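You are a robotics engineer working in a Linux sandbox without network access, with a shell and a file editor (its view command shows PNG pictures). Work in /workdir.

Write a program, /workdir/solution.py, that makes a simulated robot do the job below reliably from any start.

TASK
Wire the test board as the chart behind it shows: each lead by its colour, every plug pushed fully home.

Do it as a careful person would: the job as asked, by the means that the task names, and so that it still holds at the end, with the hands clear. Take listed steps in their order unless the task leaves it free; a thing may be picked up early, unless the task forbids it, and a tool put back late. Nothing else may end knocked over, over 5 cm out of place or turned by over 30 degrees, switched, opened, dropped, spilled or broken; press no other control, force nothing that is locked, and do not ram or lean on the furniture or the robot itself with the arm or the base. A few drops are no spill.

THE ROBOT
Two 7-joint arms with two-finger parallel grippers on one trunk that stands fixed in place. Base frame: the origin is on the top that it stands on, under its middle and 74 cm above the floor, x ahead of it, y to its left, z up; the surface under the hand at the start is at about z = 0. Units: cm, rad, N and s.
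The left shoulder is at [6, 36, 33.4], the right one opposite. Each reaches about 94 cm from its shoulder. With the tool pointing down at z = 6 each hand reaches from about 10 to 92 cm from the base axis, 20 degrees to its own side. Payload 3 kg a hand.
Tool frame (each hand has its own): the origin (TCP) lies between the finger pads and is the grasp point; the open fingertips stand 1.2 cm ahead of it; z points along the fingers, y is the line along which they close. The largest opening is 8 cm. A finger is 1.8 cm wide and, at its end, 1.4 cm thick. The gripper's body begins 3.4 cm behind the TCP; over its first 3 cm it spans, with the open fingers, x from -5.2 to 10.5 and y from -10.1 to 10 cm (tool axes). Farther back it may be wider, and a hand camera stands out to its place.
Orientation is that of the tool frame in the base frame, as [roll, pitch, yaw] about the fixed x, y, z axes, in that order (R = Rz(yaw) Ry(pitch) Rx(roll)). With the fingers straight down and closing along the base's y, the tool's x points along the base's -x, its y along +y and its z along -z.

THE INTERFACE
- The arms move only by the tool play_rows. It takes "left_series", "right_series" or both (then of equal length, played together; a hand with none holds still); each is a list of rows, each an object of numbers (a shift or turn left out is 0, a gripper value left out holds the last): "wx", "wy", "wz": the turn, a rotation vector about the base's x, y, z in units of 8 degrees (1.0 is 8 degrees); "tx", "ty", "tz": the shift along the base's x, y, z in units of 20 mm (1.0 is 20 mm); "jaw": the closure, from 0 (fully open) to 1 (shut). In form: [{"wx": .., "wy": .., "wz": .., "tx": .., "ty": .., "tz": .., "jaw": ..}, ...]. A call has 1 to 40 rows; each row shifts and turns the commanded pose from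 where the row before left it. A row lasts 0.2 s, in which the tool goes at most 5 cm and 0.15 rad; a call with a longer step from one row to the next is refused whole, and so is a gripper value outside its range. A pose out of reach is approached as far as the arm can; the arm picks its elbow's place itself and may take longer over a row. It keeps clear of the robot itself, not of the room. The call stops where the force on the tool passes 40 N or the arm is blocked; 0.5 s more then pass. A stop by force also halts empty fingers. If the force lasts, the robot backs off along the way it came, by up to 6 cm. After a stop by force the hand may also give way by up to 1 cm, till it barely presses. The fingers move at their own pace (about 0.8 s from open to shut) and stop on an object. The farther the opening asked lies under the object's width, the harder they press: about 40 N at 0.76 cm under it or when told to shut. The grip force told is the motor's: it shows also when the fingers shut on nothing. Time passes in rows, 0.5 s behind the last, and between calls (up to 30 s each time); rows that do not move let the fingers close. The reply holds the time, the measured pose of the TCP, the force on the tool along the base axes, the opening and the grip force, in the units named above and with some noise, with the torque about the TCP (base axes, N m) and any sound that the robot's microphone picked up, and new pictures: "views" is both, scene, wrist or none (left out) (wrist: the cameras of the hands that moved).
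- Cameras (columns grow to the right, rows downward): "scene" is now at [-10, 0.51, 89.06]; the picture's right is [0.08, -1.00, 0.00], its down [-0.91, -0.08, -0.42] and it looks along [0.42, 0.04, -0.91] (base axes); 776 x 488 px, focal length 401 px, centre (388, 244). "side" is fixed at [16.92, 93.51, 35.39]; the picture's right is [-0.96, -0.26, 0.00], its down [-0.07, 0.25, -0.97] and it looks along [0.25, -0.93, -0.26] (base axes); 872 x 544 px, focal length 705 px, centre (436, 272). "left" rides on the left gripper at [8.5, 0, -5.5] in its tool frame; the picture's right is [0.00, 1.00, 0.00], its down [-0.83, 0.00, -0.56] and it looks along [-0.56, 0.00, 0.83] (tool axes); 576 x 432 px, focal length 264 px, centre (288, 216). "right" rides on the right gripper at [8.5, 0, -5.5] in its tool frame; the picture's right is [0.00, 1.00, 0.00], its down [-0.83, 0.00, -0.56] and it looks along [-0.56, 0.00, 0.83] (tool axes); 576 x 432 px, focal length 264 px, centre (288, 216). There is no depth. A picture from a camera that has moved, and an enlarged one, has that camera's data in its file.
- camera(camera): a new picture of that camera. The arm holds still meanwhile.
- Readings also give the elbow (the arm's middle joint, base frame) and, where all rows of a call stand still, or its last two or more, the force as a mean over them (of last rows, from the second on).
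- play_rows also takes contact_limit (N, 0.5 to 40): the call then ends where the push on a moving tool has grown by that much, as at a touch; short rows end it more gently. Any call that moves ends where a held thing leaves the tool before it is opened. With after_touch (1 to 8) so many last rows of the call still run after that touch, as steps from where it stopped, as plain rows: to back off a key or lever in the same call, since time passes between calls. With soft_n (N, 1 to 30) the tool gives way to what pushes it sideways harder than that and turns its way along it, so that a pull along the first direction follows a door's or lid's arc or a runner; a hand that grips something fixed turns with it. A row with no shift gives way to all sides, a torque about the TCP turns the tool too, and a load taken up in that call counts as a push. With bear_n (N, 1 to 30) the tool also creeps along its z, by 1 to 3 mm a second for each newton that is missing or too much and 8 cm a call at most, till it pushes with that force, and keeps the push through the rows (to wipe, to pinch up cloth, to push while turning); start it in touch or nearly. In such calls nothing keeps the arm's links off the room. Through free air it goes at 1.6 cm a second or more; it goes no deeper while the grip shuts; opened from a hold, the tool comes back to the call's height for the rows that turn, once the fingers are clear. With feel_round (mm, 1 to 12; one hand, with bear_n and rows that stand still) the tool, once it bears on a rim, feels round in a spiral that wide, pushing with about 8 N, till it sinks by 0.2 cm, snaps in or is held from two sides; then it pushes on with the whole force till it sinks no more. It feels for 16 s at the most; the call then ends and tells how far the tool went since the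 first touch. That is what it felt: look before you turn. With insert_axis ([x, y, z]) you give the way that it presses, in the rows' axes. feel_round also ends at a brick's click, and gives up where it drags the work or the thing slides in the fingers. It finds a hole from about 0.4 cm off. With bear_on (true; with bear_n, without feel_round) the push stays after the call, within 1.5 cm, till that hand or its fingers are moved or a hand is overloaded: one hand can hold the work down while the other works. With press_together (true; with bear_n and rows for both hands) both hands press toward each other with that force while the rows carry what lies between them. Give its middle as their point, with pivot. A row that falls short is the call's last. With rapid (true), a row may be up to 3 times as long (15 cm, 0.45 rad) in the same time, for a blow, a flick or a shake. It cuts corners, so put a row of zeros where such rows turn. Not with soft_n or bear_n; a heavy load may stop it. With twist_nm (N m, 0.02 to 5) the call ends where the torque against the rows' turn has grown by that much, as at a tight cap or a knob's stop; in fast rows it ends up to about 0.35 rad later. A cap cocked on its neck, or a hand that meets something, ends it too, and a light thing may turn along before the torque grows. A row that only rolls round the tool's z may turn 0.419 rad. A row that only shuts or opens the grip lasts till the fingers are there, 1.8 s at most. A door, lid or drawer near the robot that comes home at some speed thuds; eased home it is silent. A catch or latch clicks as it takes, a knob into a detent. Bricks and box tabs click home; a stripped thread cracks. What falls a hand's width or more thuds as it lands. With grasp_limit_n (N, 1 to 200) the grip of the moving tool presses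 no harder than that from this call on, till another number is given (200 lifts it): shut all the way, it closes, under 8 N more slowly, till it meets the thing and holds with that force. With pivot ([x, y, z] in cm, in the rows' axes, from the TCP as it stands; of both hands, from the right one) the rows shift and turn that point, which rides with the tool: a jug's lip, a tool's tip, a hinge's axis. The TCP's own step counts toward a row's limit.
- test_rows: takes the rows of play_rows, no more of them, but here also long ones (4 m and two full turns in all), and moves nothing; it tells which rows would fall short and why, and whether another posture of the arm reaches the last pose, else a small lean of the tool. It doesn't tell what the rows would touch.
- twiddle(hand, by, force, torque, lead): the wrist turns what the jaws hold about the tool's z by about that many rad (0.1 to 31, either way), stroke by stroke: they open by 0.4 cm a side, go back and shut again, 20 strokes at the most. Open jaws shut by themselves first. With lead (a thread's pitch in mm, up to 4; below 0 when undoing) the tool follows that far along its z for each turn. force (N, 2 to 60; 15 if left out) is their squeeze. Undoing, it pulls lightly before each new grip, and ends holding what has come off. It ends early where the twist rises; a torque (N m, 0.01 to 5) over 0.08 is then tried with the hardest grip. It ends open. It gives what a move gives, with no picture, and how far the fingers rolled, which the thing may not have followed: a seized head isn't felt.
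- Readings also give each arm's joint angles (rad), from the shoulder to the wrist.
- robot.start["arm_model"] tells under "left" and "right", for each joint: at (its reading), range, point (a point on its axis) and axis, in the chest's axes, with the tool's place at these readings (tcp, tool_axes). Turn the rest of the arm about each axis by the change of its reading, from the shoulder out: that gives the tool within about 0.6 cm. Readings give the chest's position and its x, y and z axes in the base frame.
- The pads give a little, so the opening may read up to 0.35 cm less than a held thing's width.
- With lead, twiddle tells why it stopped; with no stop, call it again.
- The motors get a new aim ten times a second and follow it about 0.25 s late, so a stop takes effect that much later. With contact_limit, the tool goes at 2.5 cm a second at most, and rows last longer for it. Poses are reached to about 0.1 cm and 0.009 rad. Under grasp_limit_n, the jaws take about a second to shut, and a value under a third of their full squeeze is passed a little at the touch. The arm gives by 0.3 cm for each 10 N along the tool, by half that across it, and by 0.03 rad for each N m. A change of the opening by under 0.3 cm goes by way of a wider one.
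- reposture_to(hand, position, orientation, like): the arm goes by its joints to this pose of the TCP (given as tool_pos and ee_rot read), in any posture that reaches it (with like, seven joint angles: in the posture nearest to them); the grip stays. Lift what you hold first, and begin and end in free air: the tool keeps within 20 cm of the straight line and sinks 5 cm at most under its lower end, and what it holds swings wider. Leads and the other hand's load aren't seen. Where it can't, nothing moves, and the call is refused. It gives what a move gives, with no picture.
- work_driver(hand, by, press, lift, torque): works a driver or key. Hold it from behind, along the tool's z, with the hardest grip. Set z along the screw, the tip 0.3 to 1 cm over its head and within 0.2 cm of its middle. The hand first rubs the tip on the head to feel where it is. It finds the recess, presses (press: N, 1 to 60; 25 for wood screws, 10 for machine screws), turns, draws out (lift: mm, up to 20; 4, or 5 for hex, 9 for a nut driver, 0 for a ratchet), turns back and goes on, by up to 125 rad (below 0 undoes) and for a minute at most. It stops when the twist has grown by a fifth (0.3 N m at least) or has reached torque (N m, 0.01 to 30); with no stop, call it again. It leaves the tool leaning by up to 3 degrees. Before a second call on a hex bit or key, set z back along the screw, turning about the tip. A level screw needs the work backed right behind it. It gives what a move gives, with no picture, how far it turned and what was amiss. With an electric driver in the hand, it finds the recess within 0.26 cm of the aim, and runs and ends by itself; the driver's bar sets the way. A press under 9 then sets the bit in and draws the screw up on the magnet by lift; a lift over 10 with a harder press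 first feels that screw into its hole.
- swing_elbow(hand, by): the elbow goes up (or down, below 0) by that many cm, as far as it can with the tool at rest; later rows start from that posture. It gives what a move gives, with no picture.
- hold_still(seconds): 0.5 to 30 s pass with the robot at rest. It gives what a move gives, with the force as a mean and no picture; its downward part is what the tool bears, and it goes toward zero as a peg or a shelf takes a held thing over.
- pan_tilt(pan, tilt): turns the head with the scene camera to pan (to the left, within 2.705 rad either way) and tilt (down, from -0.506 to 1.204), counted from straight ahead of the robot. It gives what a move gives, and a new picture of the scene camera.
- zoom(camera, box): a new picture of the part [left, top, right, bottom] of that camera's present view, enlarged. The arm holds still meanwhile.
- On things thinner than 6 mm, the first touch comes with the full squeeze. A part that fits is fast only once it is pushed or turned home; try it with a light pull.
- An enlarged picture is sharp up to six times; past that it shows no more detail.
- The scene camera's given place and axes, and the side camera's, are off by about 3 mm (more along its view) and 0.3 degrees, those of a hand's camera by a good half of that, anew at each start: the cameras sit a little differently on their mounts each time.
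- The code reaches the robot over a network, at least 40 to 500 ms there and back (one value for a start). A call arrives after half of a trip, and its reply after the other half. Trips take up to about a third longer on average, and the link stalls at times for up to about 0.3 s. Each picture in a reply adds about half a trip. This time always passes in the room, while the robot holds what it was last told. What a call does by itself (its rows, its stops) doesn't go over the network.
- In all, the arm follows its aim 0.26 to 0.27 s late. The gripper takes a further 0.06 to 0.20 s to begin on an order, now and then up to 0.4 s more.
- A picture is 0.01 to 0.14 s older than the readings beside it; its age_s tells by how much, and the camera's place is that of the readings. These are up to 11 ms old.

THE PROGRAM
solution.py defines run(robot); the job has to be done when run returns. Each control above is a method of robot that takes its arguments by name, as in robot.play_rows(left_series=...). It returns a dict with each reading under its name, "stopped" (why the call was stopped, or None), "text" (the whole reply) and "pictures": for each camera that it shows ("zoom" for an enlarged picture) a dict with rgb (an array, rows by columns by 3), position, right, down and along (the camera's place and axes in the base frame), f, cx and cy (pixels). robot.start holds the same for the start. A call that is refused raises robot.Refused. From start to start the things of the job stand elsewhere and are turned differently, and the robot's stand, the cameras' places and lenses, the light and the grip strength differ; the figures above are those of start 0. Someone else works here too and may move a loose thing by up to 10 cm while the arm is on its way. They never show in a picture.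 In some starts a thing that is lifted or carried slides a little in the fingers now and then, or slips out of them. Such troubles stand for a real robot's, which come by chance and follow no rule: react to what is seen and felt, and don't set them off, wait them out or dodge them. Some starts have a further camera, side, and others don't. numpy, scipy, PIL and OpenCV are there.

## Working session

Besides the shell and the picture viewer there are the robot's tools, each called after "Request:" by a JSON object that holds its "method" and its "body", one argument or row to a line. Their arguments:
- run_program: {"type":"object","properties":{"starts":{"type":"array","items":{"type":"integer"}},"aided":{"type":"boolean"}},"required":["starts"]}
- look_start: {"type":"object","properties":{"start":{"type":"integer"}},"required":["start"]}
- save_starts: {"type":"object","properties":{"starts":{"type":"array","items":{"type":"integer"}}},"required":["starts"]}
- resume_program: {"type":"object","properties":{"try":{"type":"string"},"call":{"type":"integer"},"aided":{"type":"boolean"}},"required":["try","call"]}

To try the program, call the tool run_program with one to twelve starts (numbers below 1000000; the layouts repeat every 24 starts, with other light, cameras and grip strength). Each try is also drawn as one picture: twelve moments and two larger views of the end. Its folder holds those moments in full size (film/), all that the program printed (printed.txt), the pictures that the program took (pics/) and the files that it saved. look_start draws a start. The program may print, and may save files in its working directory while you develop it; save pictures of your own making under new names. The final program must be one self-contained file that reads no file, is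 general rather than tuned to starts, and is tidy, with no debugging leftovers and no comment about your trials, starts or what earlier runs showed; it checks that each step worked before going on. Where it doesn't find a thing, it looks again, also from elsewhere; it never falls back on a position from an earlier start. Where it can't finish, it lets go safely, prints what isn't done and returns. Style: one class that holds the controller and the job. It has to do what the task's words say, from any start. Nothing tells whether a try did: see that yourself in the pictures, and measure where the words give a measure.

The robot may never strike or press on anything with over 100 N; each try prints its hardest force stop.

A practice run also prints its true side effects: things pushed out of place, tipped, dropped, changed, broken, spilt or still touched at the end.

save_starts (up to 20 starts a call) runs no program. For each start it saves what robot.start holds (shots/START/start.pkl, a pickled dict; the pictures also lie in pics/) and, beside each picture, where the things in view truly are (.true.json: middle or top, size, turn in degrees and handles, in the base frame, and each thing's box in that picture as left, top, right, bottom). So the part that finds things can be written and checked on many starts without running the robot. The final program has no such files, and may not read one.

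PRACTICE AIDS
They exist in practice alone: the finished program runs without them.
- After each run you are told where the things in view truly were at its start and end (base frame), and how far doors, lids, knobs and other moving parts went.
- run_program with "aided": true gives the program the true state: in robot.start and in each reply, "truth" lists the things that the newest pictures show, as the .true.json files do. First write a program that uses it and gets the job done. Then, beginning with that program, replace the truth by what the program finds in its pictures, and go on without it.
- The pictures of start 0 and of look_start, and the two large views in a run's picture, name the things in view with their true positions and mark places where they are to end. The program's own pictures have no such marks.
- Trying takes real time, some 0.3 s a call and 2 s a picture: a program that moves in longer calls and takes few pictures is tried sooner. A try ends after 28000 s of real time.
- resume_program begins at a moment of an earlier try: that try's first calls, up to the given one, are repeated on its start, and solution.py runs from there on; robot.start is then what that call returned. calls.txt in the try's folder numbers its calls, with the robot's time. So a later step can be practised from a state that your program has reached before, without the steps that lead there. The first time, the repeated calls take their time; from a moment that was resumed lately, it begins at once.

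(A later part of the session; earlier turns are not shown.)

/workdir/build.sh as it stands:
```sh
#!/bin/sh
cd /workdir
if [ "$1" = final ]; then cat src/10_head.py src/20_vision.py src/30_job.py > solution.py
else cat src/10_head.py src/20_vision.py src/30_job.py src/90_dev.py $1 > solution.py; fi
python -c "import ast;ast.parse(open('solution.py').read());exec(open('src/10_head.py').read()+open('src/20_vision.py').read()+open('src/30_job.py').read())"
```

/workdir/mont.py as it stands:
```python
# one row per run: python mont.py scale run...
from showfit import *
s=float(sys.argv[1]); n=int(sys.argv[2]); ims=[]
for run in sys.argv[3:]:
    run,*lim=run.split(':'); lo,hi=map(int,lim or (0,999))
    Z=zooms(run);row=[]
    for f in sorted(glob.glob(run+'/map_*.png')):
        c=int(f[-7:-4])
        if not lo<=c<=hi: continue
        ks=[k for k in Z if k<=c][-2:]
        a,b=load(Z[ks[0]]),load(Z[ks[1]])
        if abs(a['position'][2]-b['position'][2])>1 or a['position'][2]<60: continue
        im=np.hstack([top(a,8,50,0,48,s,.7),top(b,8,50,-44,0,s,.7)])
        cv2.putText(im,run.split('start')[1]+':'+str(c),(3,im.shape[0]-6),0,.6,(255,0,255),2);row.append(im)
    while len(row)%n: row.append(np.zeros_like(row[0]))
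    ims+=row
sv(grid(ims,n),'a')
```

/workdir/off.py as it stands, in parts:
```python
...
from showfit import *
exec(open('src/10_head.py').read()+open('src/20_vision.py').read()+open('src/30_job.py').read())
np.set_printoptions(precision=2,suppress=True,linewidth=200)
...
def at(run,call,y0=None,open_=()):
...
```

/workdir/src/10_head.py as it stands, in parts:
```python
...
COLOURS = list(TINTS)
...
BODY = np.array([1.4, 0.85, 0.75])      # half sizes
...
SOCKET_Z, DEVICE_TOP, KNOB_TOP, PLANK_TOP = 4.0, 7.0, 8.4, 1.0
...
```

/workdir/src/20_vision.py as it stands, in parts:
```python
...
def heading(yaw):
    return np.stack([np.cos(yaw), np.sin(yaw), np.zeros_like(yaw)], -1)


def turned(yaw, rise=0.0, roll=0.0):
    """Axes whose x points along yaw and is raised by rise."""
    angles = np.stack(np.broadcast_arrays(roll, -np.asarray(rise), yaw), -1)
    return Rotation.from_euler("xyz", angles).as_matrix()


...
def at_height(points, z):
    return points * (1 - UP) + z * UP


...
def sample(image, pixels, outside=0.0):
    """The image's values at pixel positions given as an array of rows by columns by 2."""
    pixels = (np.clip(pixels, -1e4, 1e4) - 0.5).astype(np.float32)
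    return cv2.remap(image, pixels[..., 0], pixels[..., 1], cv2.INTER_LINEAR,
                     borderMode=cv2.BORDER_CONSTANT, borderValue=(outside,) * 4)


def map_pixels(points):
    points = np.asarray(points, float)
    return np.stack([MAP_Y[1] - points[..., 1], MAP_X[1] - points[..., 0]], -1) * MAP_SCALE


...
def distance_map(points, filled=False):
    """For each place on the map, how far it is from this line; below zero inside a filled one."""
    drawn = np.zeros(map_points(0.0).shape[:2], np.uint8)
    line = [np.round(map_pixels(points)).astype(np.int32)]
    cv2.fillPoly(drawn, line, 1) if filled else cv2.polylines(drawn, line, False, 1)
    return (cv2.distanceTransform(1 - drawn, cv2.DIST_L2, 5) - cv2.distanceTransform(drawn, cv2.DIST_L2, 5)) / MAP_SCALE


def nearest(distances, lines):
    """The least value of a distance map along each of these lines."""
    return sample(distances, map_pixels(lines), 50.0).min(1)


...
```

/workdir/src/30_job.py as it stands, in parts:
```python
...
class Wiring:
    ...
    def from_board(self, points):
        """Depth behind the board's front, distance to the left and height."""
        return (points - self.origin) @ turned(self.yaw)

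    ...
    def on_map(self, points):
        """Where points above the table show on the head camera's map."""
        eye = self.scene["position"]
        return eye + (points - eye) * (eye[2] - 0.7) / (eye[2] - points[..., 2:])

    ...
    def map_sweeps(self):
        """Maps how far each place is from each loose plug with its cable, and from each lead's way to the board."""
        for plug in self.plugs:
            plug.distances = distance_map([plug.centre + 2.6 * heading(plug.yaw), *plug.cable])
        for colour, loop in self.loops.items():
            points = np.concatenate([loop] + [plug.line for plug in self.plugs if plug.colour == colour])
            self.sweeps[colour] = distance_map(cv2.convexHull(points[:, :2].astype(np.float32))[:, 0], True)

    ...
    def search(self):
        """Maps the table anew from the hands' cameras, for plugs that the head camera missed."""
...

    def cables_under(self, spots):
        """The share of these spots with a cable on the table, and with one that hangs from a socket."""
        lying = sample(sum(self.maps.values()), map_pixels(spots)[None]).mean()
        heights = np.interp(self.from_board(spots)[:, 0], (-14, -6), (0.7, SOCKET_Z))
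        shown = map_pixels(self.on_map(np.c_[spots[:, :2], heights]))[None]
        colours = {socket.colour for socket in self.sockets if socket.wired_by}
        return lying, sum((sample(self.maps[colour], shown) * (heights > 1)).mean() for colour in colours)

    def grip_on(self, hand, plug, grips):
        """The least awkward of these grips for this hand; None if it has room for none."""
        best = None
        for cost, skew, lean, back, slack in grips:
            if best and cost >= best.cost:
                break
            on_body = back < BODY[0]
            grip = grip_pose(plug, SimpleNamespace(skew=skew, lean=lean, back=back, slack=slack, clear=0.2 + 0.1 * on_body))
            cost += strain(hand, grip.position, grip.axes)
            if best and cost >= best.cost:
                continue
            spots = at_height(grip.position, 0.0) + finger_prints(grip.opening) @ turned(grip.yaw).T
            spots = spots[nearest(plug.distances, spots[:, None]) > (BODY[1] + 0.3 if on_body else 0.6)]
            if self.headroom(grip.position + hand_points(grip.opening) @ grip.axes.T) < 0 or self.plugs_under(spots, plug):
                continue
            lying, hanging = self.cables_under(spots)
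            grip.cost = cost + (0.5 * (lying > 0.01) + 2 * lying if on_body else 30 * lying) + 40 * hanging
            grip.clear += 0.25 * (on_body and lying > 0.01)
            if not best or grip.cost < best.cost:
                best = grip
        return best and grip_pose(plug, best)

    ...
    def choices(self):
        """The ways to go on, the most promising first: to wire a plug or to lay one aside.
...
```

```bash
cd /workdir; python - <<'E'
s=open('src/30_job.py').read()
a=s.index("    def cables_under(self"); b=s.index("    def grip_on(self")
s=s[:a]+'''    def cables_under(self, spots, but):
        """The share of these spots with a cable on the table, and with one that hangs from a socket."""
        heights = np.interp(self.from_board(spots)[:, 0], (-14, -6), (0.7, SOCKET_Z))
        wired = {socket.colour for socket in self.sockets if socket.wired_by}
        shares = []
        for points, colours, weights in ((spots, COLOURS, 1), (self.on_map(at_height(spots, heights[:, None])), wired, heights > 1)):
            weights = weights * (nearest(but.distances, points[:, None]) > 0.55)
            shares.append(sum((sample(self.maps[colour], map_pixels(points)[None]) * weights).mean() for colour in colours))
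        return shares

'''+s[b:]
s=s.replace("            spots = spots[nearest(plug.distances, spots[:, None]) > (BODY[1] + 0.3 if on_body else 0.6)]\n","")
s=s.replace("self.cables_under(spots)","self.cables_under(spots, plug)")
s=s.replace('''        for plug in self.plugs:
            plug.distances = distance_map([plug.centre + 2.6 * heading(plug.yaw), *plug.cable])
''','''        for plug in self.plugs:
            outline = np.array([(2.6, 0, 0), (-1.4, 0, 0), (-1.4, 0.7, 0), (1.4, 0.7, 0), (1.4, -0.7, 0), (-1.4, -0.7, 0)])
            plug.distances = distance_map([*plug.centre + outline @ turned(plug.yaw).T, *plug.cable])
''')
open('src/30_job.py','w').write(s)
E
cat > t4.py <<'E'
from off import *
w=at('runs/015_start9',265,15,(0,))
for c in w.choices()[:4]: print(c.kind.__name__,c.hand,round(c.cost,1),c.grip.position,c.grip.skew,c.grip.lean,c.grip.back,c.grip.cost,c.end[0])
w=at('runs/015_start9',126,15,(0,1,2,4,9))
for c in w.choices()[:2]: print(c.kind.__name__,c.hand,round(c.cost,1),c.grip.position,c.grip.skew,c.grip.lean,c.grip.back,c.grip.cost,c.end[0])
E
python t4.py; ./build.sh
```

```text
draw_aside right 7.9 [38.98 34.11  1.61] -0.4 0.21 6.0 4.655946730902883 [31.07 33.5   1.61]
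draw_aside right 8.2 [38.98 34.11  1.61] -0.4 0.21 6.0 4.655946730902883 [31.07 35.    1.61]
draw_aside left 18.0 [38.98 34.11  1.61] -0.4 0.21 6.0 5.511196258261035 [28.07 33.5   1.61]
draw_aside left 18.0 [38.98 34.11  1.61] -0.4 0.21 6.0 5.511196258261035 [29.57 33.5   1.61]
wire left -6.7 [ 38.02 -17.1    1.71] 0.45000000000000007 0.21 0.35 1.2600000000000002 [ 42.07 -16.5    4.8 ]
wire right -6.5 [ 38.02 -17.1    1.71] 0.45000000000000007 0.21 0.35 1.445634631958954 [ 42.07 -16.5    4.8 ]
```

Request:
{"method": "run_program", "body": {
  "starts": [1,2,6,9,16,22,13,20],
  "aided": true
}}

```text
start 1: the program ran to its end; ended at 755 s after 308 calls; force stops 0; side effects: none; picture: runs/016_start1/film.png
truly, at the start (base frame, cm): green lead middle [17.2, 10.6, 0.4]; green plug middle [27.1, 16.8, 0.8], turned -84.0 degrees; green plug middle [28.5, 6.6, 0.8], turned -84.0 degrees; yellow lead middle [23.4, -9.1, 0.3]; yellow plug middle [33.6, -3.0, 0.8], turned -85.0 degrees; yellow plug middle [34.5, -13.4, 0.8], turned -85.0 degrees; blue lead middle [29.9, 36.8, 0.3]; blue plug middle [40.8, 41.5, 0.8], turned -93.0 degrees; blue plug middle [40.3, 31.1, 0.8], turned -93.0 degrees; white lead middle [25.1, 13.5, 0.3]; white plug middle [35.1, 19.9, 0.8], turned -83.0 degrees; white plug middle [36.3, 9.6, 0.8], turned -83.0 degrees; red lead middle [33.2, -31.6, 0.3]; red plug middle [41.7, -23.6, 0.8], turned -73.0 degrees; red plug middle [44.7, -33.5, 0.8], turned -73.0 degrees; wiring chart middle [63.0, 11.4, 13.3], turned -91.0 degrees
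truly, at the end (base frame, cm): green lead middle [33.7, 24.6, 1.8]; green plug middle [43.7, 33.0, 4.0], turned -89.0 degrees; green plug middle [43.7, 16.6, 4.0], turned -90.0 degrees; yellow lead middle [33.8, 4.5, 1.9]; yellow plug middle [43.7, 13.4, 4.0], turned -92.0 degrees; yellow plug middle [43.7, -4.5, 4.0], turned -90.0 degrees; blue lead middle [33.5, 17.2, 2.1]; blue plug middle [43.7, 24.5, 4.0], turned -90.0 degrees; blue plug middle [43.7, 10.0, 4.0], turned -90.0 degrees; white lead middle [34.1, -3.1, 2.0]; white plug middle [43.7, 6.7, 4.1], turned -90.0 degrees; white plug middle [43.7, -13.0, 4.1], turned -90.0 degrees; red lead middle [35.1, -9.0, 2.0]; red plug middle [43.6, 3.4, 4.0], turned -90.0 degrees; red plug middle [43.6, -21.5, 4.0], turned -90.0 degrees
calls 308 time 755.4 wired 10

start 2: the program ran to its end; ended at 1041 s after 463 calls; force stops 0; side effects: none; picture: runs/016_start2/film.png
truly, at the start (base frame, cm): green lead middle [20.6, 1.3, 0.3]; green plug middle [27.7, 10.8, 0.8], turned -63.0 degrees; green plug middle [32.5, 1.6, 0.8], turned -63.0 degrees; yellow lead middle [20.8, -13.3, 0.3]; yellow plug middle [31.4, -7.9, 0.8], turned -89.0 degrees; yellow plug middle [31.6, -18.3, 0.8], turned -89.0 degrees; blue lead middle [26.1, 17.1, 0.3]; blue plug middle [34.3, 25.2, 0.8], turned -67.0 degrees; blue plug middle [38.4, 15.6, 0.8], turned -67.0 degrees; white lead middle [30.4, 4.3, 0.4]; white plug middle [40.7, 10.3, 0.8], turned -87.0 degrees; white plug middle [41.2, -0.1, 0.8], turned -87.0 degrees; red lead middle [28.0, -29.1, 0.3]; red plug middle [39.5, -31.2, 0.8], turned -127.0 degrees; red plug middle [33.3, -39.5, 0.8], turned -127.0 degrees; wiring chart middle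 [63.7, 5.6, 13.3], turned -91.0 degrees
truly, at the end (base frame, cm): green lead middle [33.6, 19.8, 2.2]; green plug middle [43.7, 28.0, 4.0], turned -90.0 degrees; green plug middle [43.7, 11.6, 4.0], turned -90.0 degrees; yellow lead middle [33.7, -0.7, 2.0]; yellow plug middle [43.7, 8.3, 4.0], turned -90.0 degrees; yellow plug middle [43.7, -9.4, 4.0], turned -92.0 degrees; blue lead middle [33.5, 13.0, 2.0]; blue plug middle [43.7, 19.5, 4.0], turned -90.0 degrees; blue plug middle [43.7, 5.0, 4.0], turned -90.0 degrees; white lead middle [34.2, -8.5, 2.0]; white plug middle [43.7, 1.7, 4.0], turned -90.0 degrees; white plug middle [43.7, -18.0, 4.0], turned -91.0 degrees; red lead middle [35.0, -14.2, 1.9]; red plug middle [43.5, -1.7, 4.0], turned -87.0 degrees; red plug middle [43.6, -26.5, 4.0], turned -90.0 degrees
calls 463 time 1041.2 wired 10

start 6: the program ran to its end; ended at 1557 s after 797 calls; force stops 0; side effects: none; picture: runs/016_start6/film.png
truly, at the start (base frame, cm): green lead middle [18.8, 12.1, 0.4]; green plug middle [30.2, 11.3, 0.8], turned -120.0 degrees; green plug middle [25.9, 2.3, 0.8], turned -121.0 degrees; yellow lead middle [25.6, 0.5, 0.4]; yellow plug middle [37.4, 0.6, 0.8], turned -112.0 degrees; yellow plug middle [33.0, -8.8, 0.8], turned -115.0 degrees; blue lead middle [29.1, 25.4, 0.3]; blue plug middle [40.3, 29.5, 0.8], turned -96.0 degrees; blue plug middle [39.2, 19.1, 0.8], turned -96.0 degrees; white lead middle [24.5, 2.0, 0.3]; white plug middle [34.5, 9.5, 0.8], turned -78.0 degrees; white plug middle [35.7, -3.4, 0.8], turned -93.0 degrees; red lead middle [29.0, -20.0, 0.3]; red plug middle [40.5, -22.3, 0.8], turned -128.0 degrees; red plug middle [34.1, -30.5, 0.8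], turned -128.0 degrees; wiring chart middle [62.2, -2.9, 13.3], turned -93.0 degrees
truly, at the end (base frame, cm): green lead middle [25.8, 23.4, 1.2]; green plug middle [43.7, 28.0, 4.0], turned -90.0 degrees; green plug middle [12.4, 9.9, 0.8], turned 143.0 degrees; yellow lead middle [34.3, 1.4, 2.0]; yellow plug middle [43.7, 8.3, 4.0], turned -90.0 degrees; yellow plug middle [43.7, -9.5, 4.0], turned -91.0 degrees; blue lead middle [34.8, 9.8, 1.6]; blue plug middle [43.7, 19.5, 4.0], turned -90.0 degrees; blue plug middle [43.7, 4.9, 4.0], turned -89.0 degrees; white lead middle [32.9, -10.8, 1.4]; white plug middle [42.2, -1.6, 0.9], turned -72.0 degrees; white plug middle [43.7, -18.0, 4.0], turned -90.0 degrees; red lead middle [35.0, -14.7, 1.7]; red plug middle [43.3, -1.6, 3.8], turned -90.0 degrees; red plug middle [43.6, -26.5, 4.0], turned -90.0 degrees
Trying again: the left hand fell short of its aim.
Trying again: the white lead was held back on its way.
Trying again: the white lead was held back on its way.
Trying again: the white lead was held back on its way.
Trying again: the fingers closed to 0.02 cm on the white lead.
calls 797 time 1557.3 wired 8

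start 9: the program ran to its end; ended at 1477 s after 580 calls; force stops 0; side effects: none; picture: runs/016_start9/film.png
truly, at the start (base frame, cm): green lead middle [29.7, 32.1, 0.5]; green plug middle [40.9, 30.3, 0.8], turned -130.0 degrees; green plug middle [35.6, 21.2, 0.8], turned -124.0 degrees; yellow lead middle [16.7, -1.7, 0.3]; yellow plug middle [27.8, 2.7, 0.8], turned -94.0 degrees; yellow plug middle [27.0, -7.6, 0.8], turned -94.0 degrees; blue lead middle [30.6, 37.4, 0.3]; blue plug middle [35.6, 48.2, 0.8], turned -51.0 degrees; blue plug middle [42.1, 40.1, 0.8], turned -51.0 degrees; white lead middle [30.5, 10.5, 0.3]; white plug middle [41.7, 14.6, 0.8], turned -96.0 degrees; white plug middle [40.6, 4.2, 0.8], turned -96.0 degrees; red lead middle [31.1, -26.3, 0.3]; red plug middle [38.4, -17.2, 0.8], turned -65.0 degrees; red plug middle [42.8, -26.6, 0.8], turned -65.0 degrees; wiring chart middle [61.9, 8.6, 13.3], turned -89.0 degrees
truly, at the end (base frame, cm): green lead middle [33.6, 28.7, 2.0]; green plug middle [43.7, 37.9, 4.0], turned -87.0 degrees; green plug middle [43.7, 21.6, 4.0], turned -90.0 degrees; yellow lead middle [33.8, 9.5, 1.7]; yellow plug middle [43.7, 18.3, 4.0], turned -89.0 degrees; yellow plug middle [43.7, 0.5, 3.9], turned -90.0 degrees; blue lead middle [16.2, 0.6, 1.5]; blue plug middle [27.2, 5.9, 1.3], turned -77.0 degrees; blue plug middle [23.7, -7.0, 0.9], turned 31.0 degrees; white lead middle [34.0, 2.2, 1.8]; white plug middle [43.7, 11.7, 4.0], turned -90.0 degrees; white plug middle [43.7, -7.9, 4.0], turned -93.0 degrees; red lead middle [34.9, -4.3, 2.4]; red plug middle [43.5, 8.4, 4.0], turned -89.0 degrees; red plug middle [43.6, -16.5, 4.0], turned -91.0 degrees
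Trying again: the right hand fell short of its aim.
Trying again: the right hand fell short of its aim.
Trying again: the right hand fell short of its aim.
Trying again: the blue lead was held back on its way.
Trying again: the fingers closed to 0.0 cm on the blue lead.
Trying again: the fingers closed to 0.02 cm on the blue lead.
Trying again: the fingers closed to 0.0 cm on the blue lead.
Trying again: the fingers closed to 0.01 cm on the blue lead.
Trying again: the fingers closed to 1.86 cm on the blue lead.
Trying again: the fingers closed to 1.85 cm on the blue lead.
Trying again: the blue lead was held back on its way.
Trying again: the blue plug lay on its side.
Trying again: the blue plug lay on its side.
Trying again: the blue plug lay on its side.
Trying again: the blue plug lay on its side.
Trying again: the blue plug lay on its side.
Trying again: the blue plug lay on its side.
Trying again: the blue plug lay on its side.
Trying again: the fingers closed to 2.01 cm on the blue lead.
calls 580 time 1476.5 wired 8

start 16: the program ran to its end; ended at 1387 s after 540 calls; force stops 0; side effects: none; picture: runs/016_start16/film.png
truly, at the start (base frame, cm): green lead middle [17.0, 6.8, 0.3]; green plug middle [27.5, 12.3, 0.8], turned -88.0 degrees; green plug middle [27.8, 1.9, 0.8], turned -88.0 degrees; yellow lead middle [18.1, -14.0, 0.4]; yellow plug middle [28.4, -9.0, 0.8], turned -88.0 degrees; yellow plug middle [29.2, -19.3, 0.8], turned -93.0 degrees; blue lead middle [24.9, 32.0, 0.3]; blue plug middle [36.4, 34.9, 0.8], turned -102.0 degrees; blue plug middle [34.3, 24.7, 0.8], turned -102.0 degrees; white lead middle [26.9, -2.2, 0.4]; white plug middle [35.4, 5.3, 0.8], turned -71.0 degrees; white plug middle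 [38.9, -4.5, 0.8], turned -71.0 degrees; red lead middle [19.1, -17.8, 0.3]; red plug middle [30.1, -13.8, 0.8], turned -95.0 degrees; red plug middle [29.0, -24.1, 0.8], turned -97.0 degrees; wiring chart middle [62.1, -1.4, 13.3], turned -89.0 degrees
truly, at the end (base frame, cm): green lead middle [33.6, 19.8, 2.1]; green plug middle [43.7, 28.0, 4.0], turned -90.0 degrees; green plug middle [43.7, 11.6, 4.0], turned -90.0 degrees; yellow lead middle [33.7, -0.6, 2.2]; yellow plug middle [43.7, 8.3, 4.1], turned -90.0 degrees; yellow plug middle [43.7, -9.5, 4.0], turned -90.0 degrees; blue lead middle [33.5, 12.3, 1.9]; blue plug middle [43.7, 19.5, 4.0], turned -90.0 degrees; blue plug middle [43.7, 5.0, 4.0], turned -90.0 degrees; white lead middle [34.0, -7.7, 1.9]; white plug middle [43.7, 1.7, 4.0], turned -89.0 degrees; white plug middle [43.7, -18.0, 4.0], turned -91.0 degrees; red lead middle [35.0, -14.2, 2.0]; red plug middle [43.5, -1.7, 4.0], turned -88.0 degrees; red plug middle [43.6, -26.5, 4.0], turned -90.0 degrees
calls 540 time 1386.7 wired 10

start 22: the program ran to its end; ended at 1009 s after 443 calls; force stops 1, the hardest at 48 N; side effects: none; picture: runs/016_start22/film.png
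truly, at the start (base frame, cm): green lead middle [25.7, 20.6, 0.4]; green plug middle [37.5, 20.4, 0.8], turned -116.0 degrees; green plug middle [32.9, 11.1, 0.8], turned -118.0 degrees; yellow lead middle [25.4, -8.7, 0.3]; yellow plug middle [32.8, 0.7, 0.8], turned -64.0 degrees; yellow plug middle [37.3, -8.7, 0.8], turned -64.0 degrees; blue lead middle [26.2, 25.0, 0.4]; blue plug middle [31.5, 35.1, 0.8], turned -54.0 degrees; blue plug middle [38.4, 27.1, 0.8], turned -59.0 degrees; white lead middle [30.1, 8.3, 0.3]; white plug middle [41.0, 13.0, 0.8], turned -94.0 degrees; white plug middle [40.5, 2.6, 0.8], turned -93.0 degrees; red lead middle [28.5, -21.1, 0.3]; red plug middle [40.2, -21.0, 0.8], turned -116.0 degrees; red plug middle [35.8, -30.3, 0.8], turned -116.0 degrees; wiring chart middle [64.1, -0.9, 13.3], turned -89.0 degrees
truly, at the end (base frame, cm): green lead middle [34.5, 21.6, 1.8]; green plug middle [43.7, 27.9, 4.0], turned -88.0 degrees; green plug middle [43.7, 11.6, 4.0], turned -90.0 degrees; yellow lead middle [33.7, -1.0, 1.8]; yellow plug middle [43.6, 8.2, 4.0], turned -87.0 degrees; yellow plug middle [43.7, -9.5, 4.0], turned -90.0 degrees; blue lead middle [38.3, 17.7, 3.3]; blue plug middle [43.7, 19.6, 4.0], turned -92.0 degrees; blue plug middle [43.7, 5.1, 4.0], turned -91.0 degrees; white lead middle [34.0, -8.2, 2.0]; white plug middle [43.7, 1.6, 4.0], turned -88.0 degrees; white plug middle [43.8, -18.0, 4.0], turned -90.0 degrees; red lead middle [35.1, -14.1, 2.0]; red plug middle [43.6, -1.6, 4.0], turned -89.0 degrees; red plug middle [43.6, -26.5, 4.0], turned -90.0 degrees
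Trying again: the green lead was held back on its way.
calls 443 time 1009.2 wired 10

start 13: the program ran to its end; ended at 995 s after 421 calls; force stops 0; side effects: none; picture: runs/016_start13/film.png
truly, at the start (base frame, cm): green lead middle [19.6, 2.7, 0.4]; green plug middle [27.5, 11.6, 0.8], turned -67.0 degrees; green plug middle [31.5, 2.0, 0.8], turned -68.0 degrees; yellow lead middle [23.8, -21.5, 0.3]; yellow plug middle [30.6, -11.7, 0.8], turned -61.0 degrees; yellow plug middle [35.7, -20.8, 0.8], turned -61.0 degrees; blue lead middle [28.3, 22.1, 0.3]; blue plug middle [39.9, 24.7, 0.8], turned -103.0 degrees; blue plug middle [37.5, 14.6, 0.8], turned -103.0 degrees; white lead middle [29.5, -0.9, 0.3]; white plug middle [40.7, 3.3, 0.8], turned -96.0 degrees; white plug middle [39.6, -7.1, 0.8], turned -96.0 degrees; red lead middle [31.3, -23.1, 0.7]; red plug middle [42.3, -25.2, 0.8], turned -125.0 degrees; red plug middle [36.4, -33.8, 0.8], turned -125.0 degrees; wiring chart middle [63.0, 2.5, 13.3], turned -92.0 degrees
truly, at the end (base frame, cm): green lead middle [33.6, 20.5, 2.0]; green plug middle [43.7, 28.0, 4.0], turned -90.0 degrees; green plug middle [43.6, 11.7, 4.0], turned -94.0 degrees; yellow lead middle [33.7, -0.8, 2.0]; yellow plug middle [43.7, 8.3, 4.0], turned -90.0 degrees; yellow plug middle [43.7, -9.5, 4.0], turned -91.0 degrees; blue lead middle [33.5, 12.1, 1.9]; blue plug middle [43.7, 19.5, 4.0], turned -90.0 degrees; blue plug middle [43.7, 4.9, 4.0], turned -87.0 degrees; white lead middle [34.1, -7.9, 1.9]; white plug middle [43.7, 1.8, 4.0], turned -92.0 degrees; white plug middle [43.7, -18.0, 4.0], turned -91.0 degrees; red lead middle [35.0, -13.6, 2.9]; red plug middle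 [43.6, -1.5, 4.0], turned -91.0 degrees; red plug middle [43.6, -26.5, 4.0], turned -90.0 degrees
calls 421 time 995.4 wired 10

start 20: the program ran to its end; ended at 827 s after 345 calls; force stops 0; side effects: none; picture: runs/016_start20/film.png
truly, at the start (base frame, cm): green lead middle [29.2, 24.2, 0.3]; green plug middle [39.1, 30.8, 0.8], turned -82.0 degrees; green plug middle [40.5, 20.5, 0.8], turned -82.0 degrees; yellow lead middle [18.8, 6.2, 0.4]; yellow plug middle [29.9, 10.8, 0.8], turned -90.0 degrees; yellow plug middle [29.1, 1.6, 0.8], turned -89.0 degrees; blue lead middle [24.2, 38.3, 0.3]; blue plug middle [31.7, 47.5, 0.8], turned -65.0 degrees; blue plug middle [36.1, 38.1, 0.8], turned -65.0 degrees; white lead middle [24.3, 8.0, 0.3]; white plug middle [32.8, 16.0, 0.8], turned -78.0 degrees; white plug middle [36.2, 6.0, 0.8], turned -74.0 degrees; red lead middle [30.0, -24.0, 0.3]; red plug middle [38.2, -15.6, 0.8], turned -71.0 degrees; red plug middle [41.6, -25.4, 0.8], turned -71.0 degrees; wiring chart middle [62.7, 15.7, 13.3], turned -94.0 degrees
truly, at the end (base frame, cm): green lead middle [33.7, 29.8, 1.9]; green plug middle [43.7, 38.0, 4.0], turned -90.0 degrees; green plug middle [43.7, 21.6, 4.0], turned -90.0 degrees; yellow lead middle [33.8, 9.4, 1.9]; yellow plug middle [43.7, 18.3, 4.0], turned -91.0 degrees; yellow plug middle [43.7, 0.5, 4.0], turned -90.0 degrees; blue lead middle [33.5, 22.1, 2.1]; blue plug middle [43.7, 29.5, 4.1], turned -88.0 degrees; blue plug middle [43.7, 15.0, 4.0], turned -90.0 degrees; white lead middle [34.1, 1.9, 1.9]; white plug middle [43.7, 11.7, 4.0], turned -89.0 degrees; white plug middle [43.7, -8.0, 4.0], turned -90.0 degrees; red lead middle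 [34.9, -4.1, 2.4]; red plug middle [43.6, 8.4, 4.0], turned -90.0 degrees; red plug middle [43.5, -16.5, 4.1], turned -89.0 degrees
Trying again: the left arm has too little room to carry the blue plug.
calls 345 time 826.6 wired 10
```

```bash
cd /workdir; cat > act.sh <<'E'
#!/bin/sh
# actions and setbacks of a run
grep -e "\] >" -e "\] !" -e "play_rows.*\(pop\|thud\|force\|left the\)" -e "gap_at" $1/log.txt | grep -v -e "gap_at -0" -e "gap_at 0.0" -e "no room" -e "changed by as much" | sed -e 's/ sk[-0-9.]*//; s/ ln[-0-9.]*//; s/ bk0[.0-9]*//; s/ sl[0-9.]*//; s/ cl[0-9.]*//; s/ g0.[0-9]//; s/  */ /g; s/] > /]/; s/shift //; s/wire /W/; s/draw_aside /~/; s/ ->/>/; s/! the /!/' | cut -c1-${2:-60} | tr '\n' ' '; echo
E
for s in 2 6 9 16; do echo "== $s"; ./act.sh runs/016_start$s; done; python mont.py 3.9 6 runs/016_start6:0:400 runs/016_start16:0:260
```

```text
== 2
[16]gL(27,11) r 7.0>(21,9) [30]yL(31,-8) l 7.3>(24,-8) [44]yR(31,-18) l 6.4>(24,-17) [58]wR(41,-0) r 5.1>(23,3) [72]WrL(39,-31) l 1.9 [93]WrR(32,-29) l -8.0 [113]gR(32,1) l 6.4>(18,-3) [128]yL(25,-8) l 3.6>(18,-9) [143]WwR(28,-1) l 1.7 [163]WwL(39,7) l -6.9 g1.1 [183]WbR(38,15) r 0.8 [204]WbL(34,25) r -8.0 [224]WgL(22,11) r 1.5 [249]yR(25,-17) l -5.0>(27,-21) [267]yR(28,-21) l -3.6>(23,-18) [288]yR(23,-19) l -1.7>(26,-23) [311]yR(26,-23) l 0.5>(31,-24) [337]yR(30,-24) l 3.2>(26,-21) [363]WyR(26,-22) l 5.6 [385]WgR(22,3) l -7.5 [410]yL(20,-4) r 6.5>(24,-2) [424]WyL(26,-1) l -8.0 [440]check () 
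== 6
[16]gL(30,11) r 7.6>(23,11) [31]gL(24,12) r 7.3>(19,10) [45]wL(35,9) r 6.0>(23,14) [60]WbR(39,19) r 0.4 [80]WbL(40,28) r -6.9 g1.1 [100]gR(25,2) l 6.9>(19,-7) [101] !left hand fell short of its aim [106]gR(25,2) r 9.2>(19,-7) [121]wR(36,-3) l 8.5>(25,-10) [135]WrR(34,-31) l 0.0 [155]WrL(41,-22) l -7.1 [175]wL(24,14) r 8.1>(25,5) [189]WgL(19,10) r 5.1 [211]yL(34,-0) r 2.8>(19,11) [228]~yR(27,-8) l 3.6>(14,-4) bk5.0 g4.1 [233] play_rows left [24.15, -4.19, 1.34] [-0.5, -0.7, 0.0]  [243]yL(20,13) r -3.7>(19,17) [262]yL(19,17) r -2.6>(19,5) [293]wL(29,6) r 0.8>(35,1) [330]yL(19,5) l 2.4>(23,4) [361]yL(24,4) r 2.7>(19,5) [390]~wL(34,1) l 3.5>(18,1) bk7.0 g4.4 [400] play_rows left [39.99, 62.17, 41.77] [-0.8, 0.1, 0.3]  [404]wR(34,6) l 13.6>(27,-10) g1.7 [427]wR(28,-10) l 0.8>(23,-11) [449]wR(22,-12) l 3.4>(26,-10) [472]yL(35,-1) r 2.9>(19,5) [489]WwR(26,-10) l 2.3 [511]WwL(41,-1) l -3.9 g4.1 [522] !white lead was held back on its way [531]WwL(40,-1) r -4.3 g2.2 [538] !white lead was held back on its way [563]~yL(22,-2) l 10.5>(23,4) bk3.0 g3.2 [590]yL(27,4) r 8.5>(19,4) [618]yL(21,2) r 12.1>(32,2) [648]yL(33,3) r 14.5>(19,4) [675]~wL(42,-1) l 19.6>(24,-10) bk4.0 g4.1 [681] !white lead was held back on its way [701]yL(21,2) r 19.6>(32,2) [731]WyL(32,2) l 19.2 g2.7 [759]WyR(21,-4) l 8.0 [789]~wL(42,-3) r 33.1>(22,-7) bk4.0 g4.4 [796] !fingersosed to 0.02 cm on the white lead 
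== 9
[16]yL(27,3) r 2.1>(22,4) [30]WwL(42,15) r 0.2 [46]WwR(41,4) l -7.8 [66]WyL(22,4) r 0.8 [86]WyR(27,-6) l -8.0 [107]WrL(38,-17) l 1.1 [127]WrR(38,-17) l -6.7 g1.3 [147]WgR(35,21) r 11.3 [167]WgL(41,30) r 5.7 [168] ! measure the right hand fell short of its aim [168] !right hand fell short of its aim [173]gL(41,30) r 7.7>(35,29) [187]WgL(36,29) r 6.7 [188] ! measure the right hand fell short of its aim [188] !right hand fell short of its aim [193]gL(36,29) r 7.3>(31,35) [208]gL(32,35) r 8.4>(34,29) [222]gL(35,29) r 9.5>(31,35) [236]WgL(32,35) r 7.0 [237] ! measure the right hand fell short of its aim [237] !right hand fell short of its aim [242]gL(32,35) r 10.8>(34,29) [256]WgL(35,29) l 11.0 g5.7 [277]WbL(35,48) l 9.8 g1.3 [298]~bR(40,37) r 10.1>(20,20) bk11.0 g6.7 [304] !blue lead was held back on its way [312]~bR(43,33) r 8.0>(23,20) bk8.0 g4.5 [319] !fingersosed to 0.0 cm on the blue lead [323]~bR(43,33) r 12.1>(23,20) bk8.0 g4.5 [330] !fingersosed to 0.02 cm on the blue lead [334]~bR(43,33) r 16.2>(23,20) bk8.0 g4.5 [341] !fingersosed to 0.0 cm on the blue lead [345]~bR(43,33) r 20.3>(23,20) bk8.0 g4.5 [352] !fingersosed to 0.01 cm on the blue lead [353] play_rows right [40.04, -62.01, 41.98] [0.1, 0.4, 0.4] [355]check () [359] gap_at None [361] gap_at None [363] gap_at None [382]bR(36,4) l 23.5>(23,-4) g3.8 [390] !fingersosed to 1.86 cm on the blue lead [397]bR(35,3) l 28.6>(23,-5) g4.5 [405] !fingersosed to 1.85 cm on the blue lead [412]bR(35,3) l 33.1>(23,-7) g4.4 [419] !blue lead was held back on its way [431]bR(36,3) l 30.5>(24,-4) g5.6 [445]WbL(38,4) r 4.0 g2.5 [455] !blue plug lay on its side [463]WbL(38,3) l 7.6 g3.9 [469] !blue plug lay on its side [477]WbR(26,-5) l 8.0 [487] !blue plug lay on its side [495]WbR(25,-6) r 9.5 [505] !blue plug lay on its side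 [514]WbL(38,4) r 10.9 g3.8 [520] !blue plug lay on its side [528]bL(38,4) r 11.0>(25,4) g3.1 [542]WbL(26,4) r 1.6 [548] !blue plug lay on its side [556]WbL(27,5) l 3.9 [562] !blue plug lay on its side [571]WbL(27,6) r 7.4 [579] !fingersosed to 2.01 cm on the blue lead 
== 16
[16]gL(27,13) r 4.5>(21,13) [30]wL(35,5) r 3.4>(23,7) [44]WbR(34,25) r 0.8 [64]WbL(35,32) r -7.8 [84]wR(38,-4) l 6.4>(24,-4) [99]WgL(21,13) r 2.8 [119]wL(24,8) r -5.7>(18,14) [136]rR(29,-24) l -6.8>(30,-29) [152]yL(28,-9) l -6.7>(20,-10) [169]rR(30,-29) l -6.6>(32,-34) [187]rR(32,-34) l -6.0>(36,-32) [205]yR(29,-19) l -6.0>(18,-17) [224]yL(20,-9) l -5.8>(24,-10) [243]wL(19,15) r -5.0>(20,10) [262]rR(36,-32) l -5.0>(32,-29) [280]yL(24,-9) l -5.0>(18,-10) [299]rR(32,-29) l -3.6>(33,-25) [317]wL(20,10) r -3.5>(18,16) [340]gR(24,2) l -2.7>(32,22) [355]WgR(32,22) r -6.7 g1.3 [375]WrR(33,-24) l 1.6 [395]WrL(30,-14) l -8.0 [416]WwL(18,16) r 0.0 [433]WwR(25,-7) l -8.0 [451] gap_at 0.40 [451]press_home ({colour=white across=-20.02 home=False} 0.4 [464]yR(18,-17) l 5.6>(23,-19) [481]WyR(23,-19) l 6.7 [501]WyL(21,-3) l -8.0 [517]check () 
```

View /workdir/v/a.png

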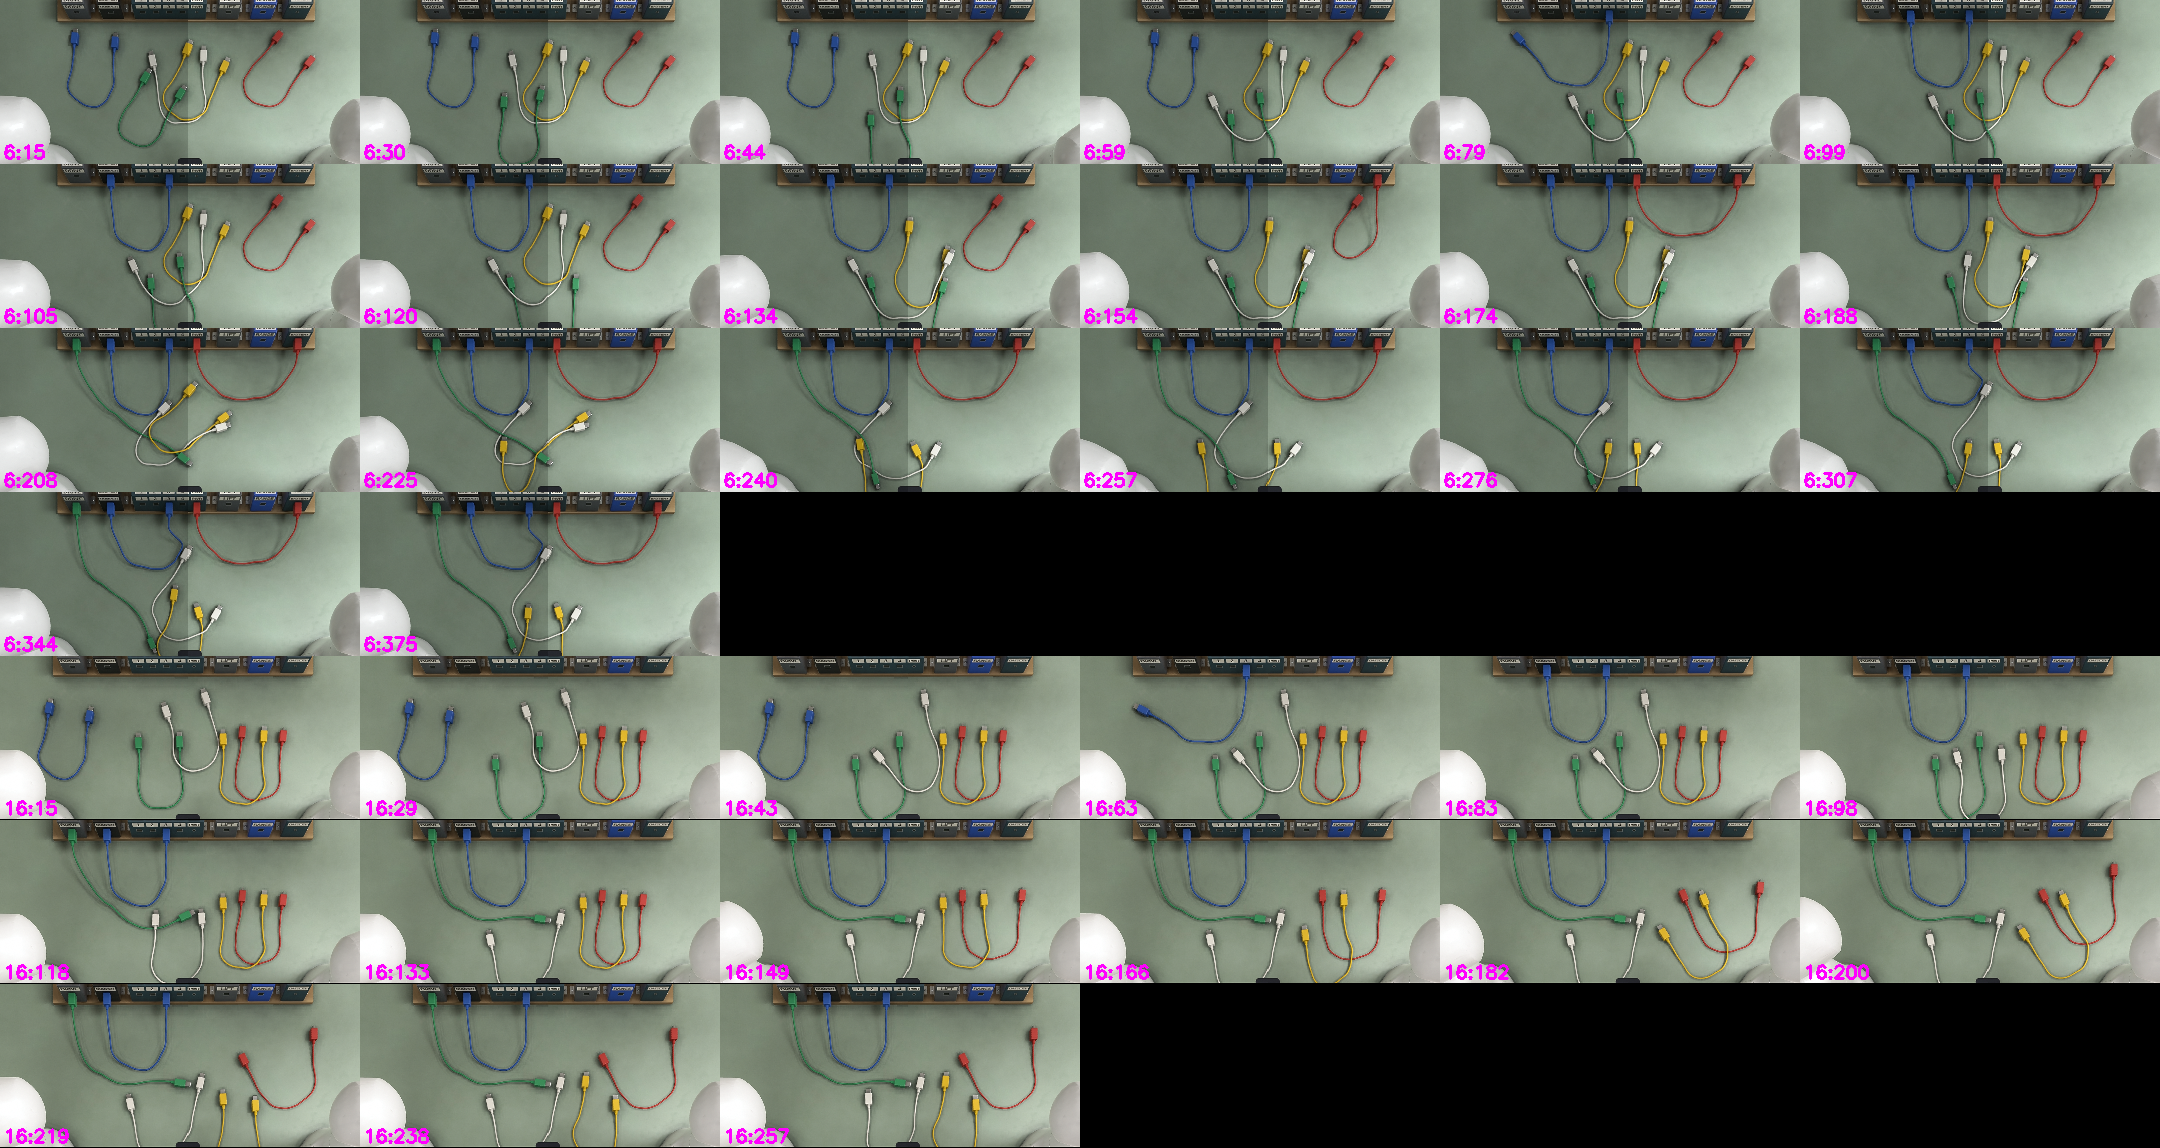

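```bash
cd /workdir; cat > drag.py <<'E'
import re,glob,numpy as np
REL=dict(g=(23,6.6),b=(14.5,0),y=(3.3,-14.5),w=(-3.3,-23),r=(-6.6,-31.5)); Y0={1:10,7:-5,9:15,17:-5,20:15}
rows=[]
for run in sorted(glob.glob('runs/01[56]*')):
    L=open(run+'/log.txt').read().split('\n'); y0=Y0.get(int(run.split('start')[1])%24,5); P=None; pend=None
    for l in L:
        if '] plugs' in l:
            P=[(m[0],*map(float,m[1:])) for m in re.findall(r'(\w)\((-?\d+),(-?\d+),(-?\d+)',l)]
            if pend:
                q=[p for p in P if p[0]==pend[0]]
                if len(q)==1: rows.append((*pend,q[0]))
                pend=None
        m=re.search(r'> wire (\w)([LR])\((-?\d+),(-?\d+)\)',l)
        if m:
            q=[p for p in P if p[0]==m[1]]
            if len(q)==2:
                o=max(q,key=lambda p:abs(p[1]-float(m[3]))+abs(p[2]-float(m[4]))); pend=(m[1],1 if m[2]=='L' else -1,y0+REL[m[1]][m[2]=='R'],o)
        if '] !' in l: pend=None
out=[]
for c,side,ys,a,b in rows:
    f=lambda p:(43.7-p[1],side*(ys-p[2]),-side*p[3])
    A,B=f(a),f(b); out.append((np.hypot(*A[:2]),*A,*B,np.hypot(*B[:2])))
for r in sorted(out)[12::2]: print('d%2.0f back%3.0f side%3.0f yaw%4.0f -> %3.0f %3.0f %4.0f d%2.0f'%r)
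E
python drag.py; grep -A4 "^\[133\] plugs" runs/016_start16/log.txt | cut -c1-230
```

```text
d15 back 12 side 10 yaw  -6 ->  11  10   21 d14
d17 back  9 side 15 yaw -13 ->   9  15   26 d17
d18 back 16 side  8 yaw   2 ->  15  10   46 d18
d18 back  3 side 18 yaw  -2 ->   3  18   20 d18
d19 back 14 side 12 yaw  -5 ->  14  12   17 d19
d19 back 19 side  5 yaw   3 ->  17   6    6 d18
d20 back 20 side  5 yaw  17 ->  19   9   54 d21
d21 back 20 side  6 yaw  11 ->  19   9   47 d21
d22 back 10 side 20 yaw  24 ->  10  20   46 d22
d23 back 23 side  6 yaw  34 ->  23   6   70 d24
d24 back  4 side 24 yaw  -4 ->   4  23   42 d23
d27 back 24 side 12 yaw  53 ->  23  12   90 d26
d27 back 21 side 18 yaw  84 ->  21  18   92 d27
d28 back  4 side 28 yaw   7 ->   5  25   48 d25
d30 back 16 side 25 yaw -11 ->  15  23   72 d28
d31 back 17 side 26 yaw  -1 ->  20  27   63 d33
d31 back  8 side 30 yaw -10 ->   9  27   62 d28
d31 back  3 side 31 yaw   6 ->   8  31   49 d32
d31 back 17 side 26 yaw   5 ->  17  24   78 d29
d31 back  4 side 31 yaw  -4 ->   6  26   50 d27
d31 back 16 side 27 yaw   6 ->  16  25   78 d30
d33 back 14 side 30 yaw  23 ->  13  27   74 d30
d33 back  7 side 32 yaw   6 ->   9  25   61 d27
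d34 back  3 side 33 yaw -18 ->   6  26   59 d27
d34 back  9 side 33 yaw  40 ->   9  29   68 d30
d35 back  1 side 35 yaw -22 ->   6  25   55 d26
d36 back  8 side 35 yaw   6 ->  10  27   62 d29
d36 back -1 side 36 yaw -14 ->   5  26   59 d27
d37 back  2 side 37 yaw  -2 ->   7  26   60 d27
d39 back 11 side 37 yaw  38 ->  13  27   74 d30
d41 back 26 side 32 yaw   2 ->  22  25   99 d33
d45 back 26 side 37 yaw  18 ->  27  26  130 d37
[133] plugs r(30,-14,-5) r(29,-24,-8) y(28,-9,2) y(28,-19,-5) g(24,2,-98) w(19,15,13) w(24,-3,-13)
[133] top wire gR(24,2) r -8.0; shift rR(29,-24) l -6.8 ->(30,-29); shift yL(28,-9) l -6.7 ->(18,-8); shift yR(28,-19) l -6.4 ->(33,-29); shift gR(24,2) r -6.3 ->(24,19)
[134]     right hand would fall short: row 2, 3, 4, 5, 6, 7 (row 2: the arm would meet the robot's body; short by 2.7 cm and 0.07 rad; another posture of the arm reaches the last pose)
[135]     left hand would fall short: row 4 (row 4: the arm would meet the robot's body; short by 3.5 cm and 0.0 rad; another posture of the arm reaches the last pose)
[136] > shift rR(29,-24) l -6.8 ->(30,-29) sk0.00 ln0.21 bk0.35 sl1.5 cl0.30 g0.0
```

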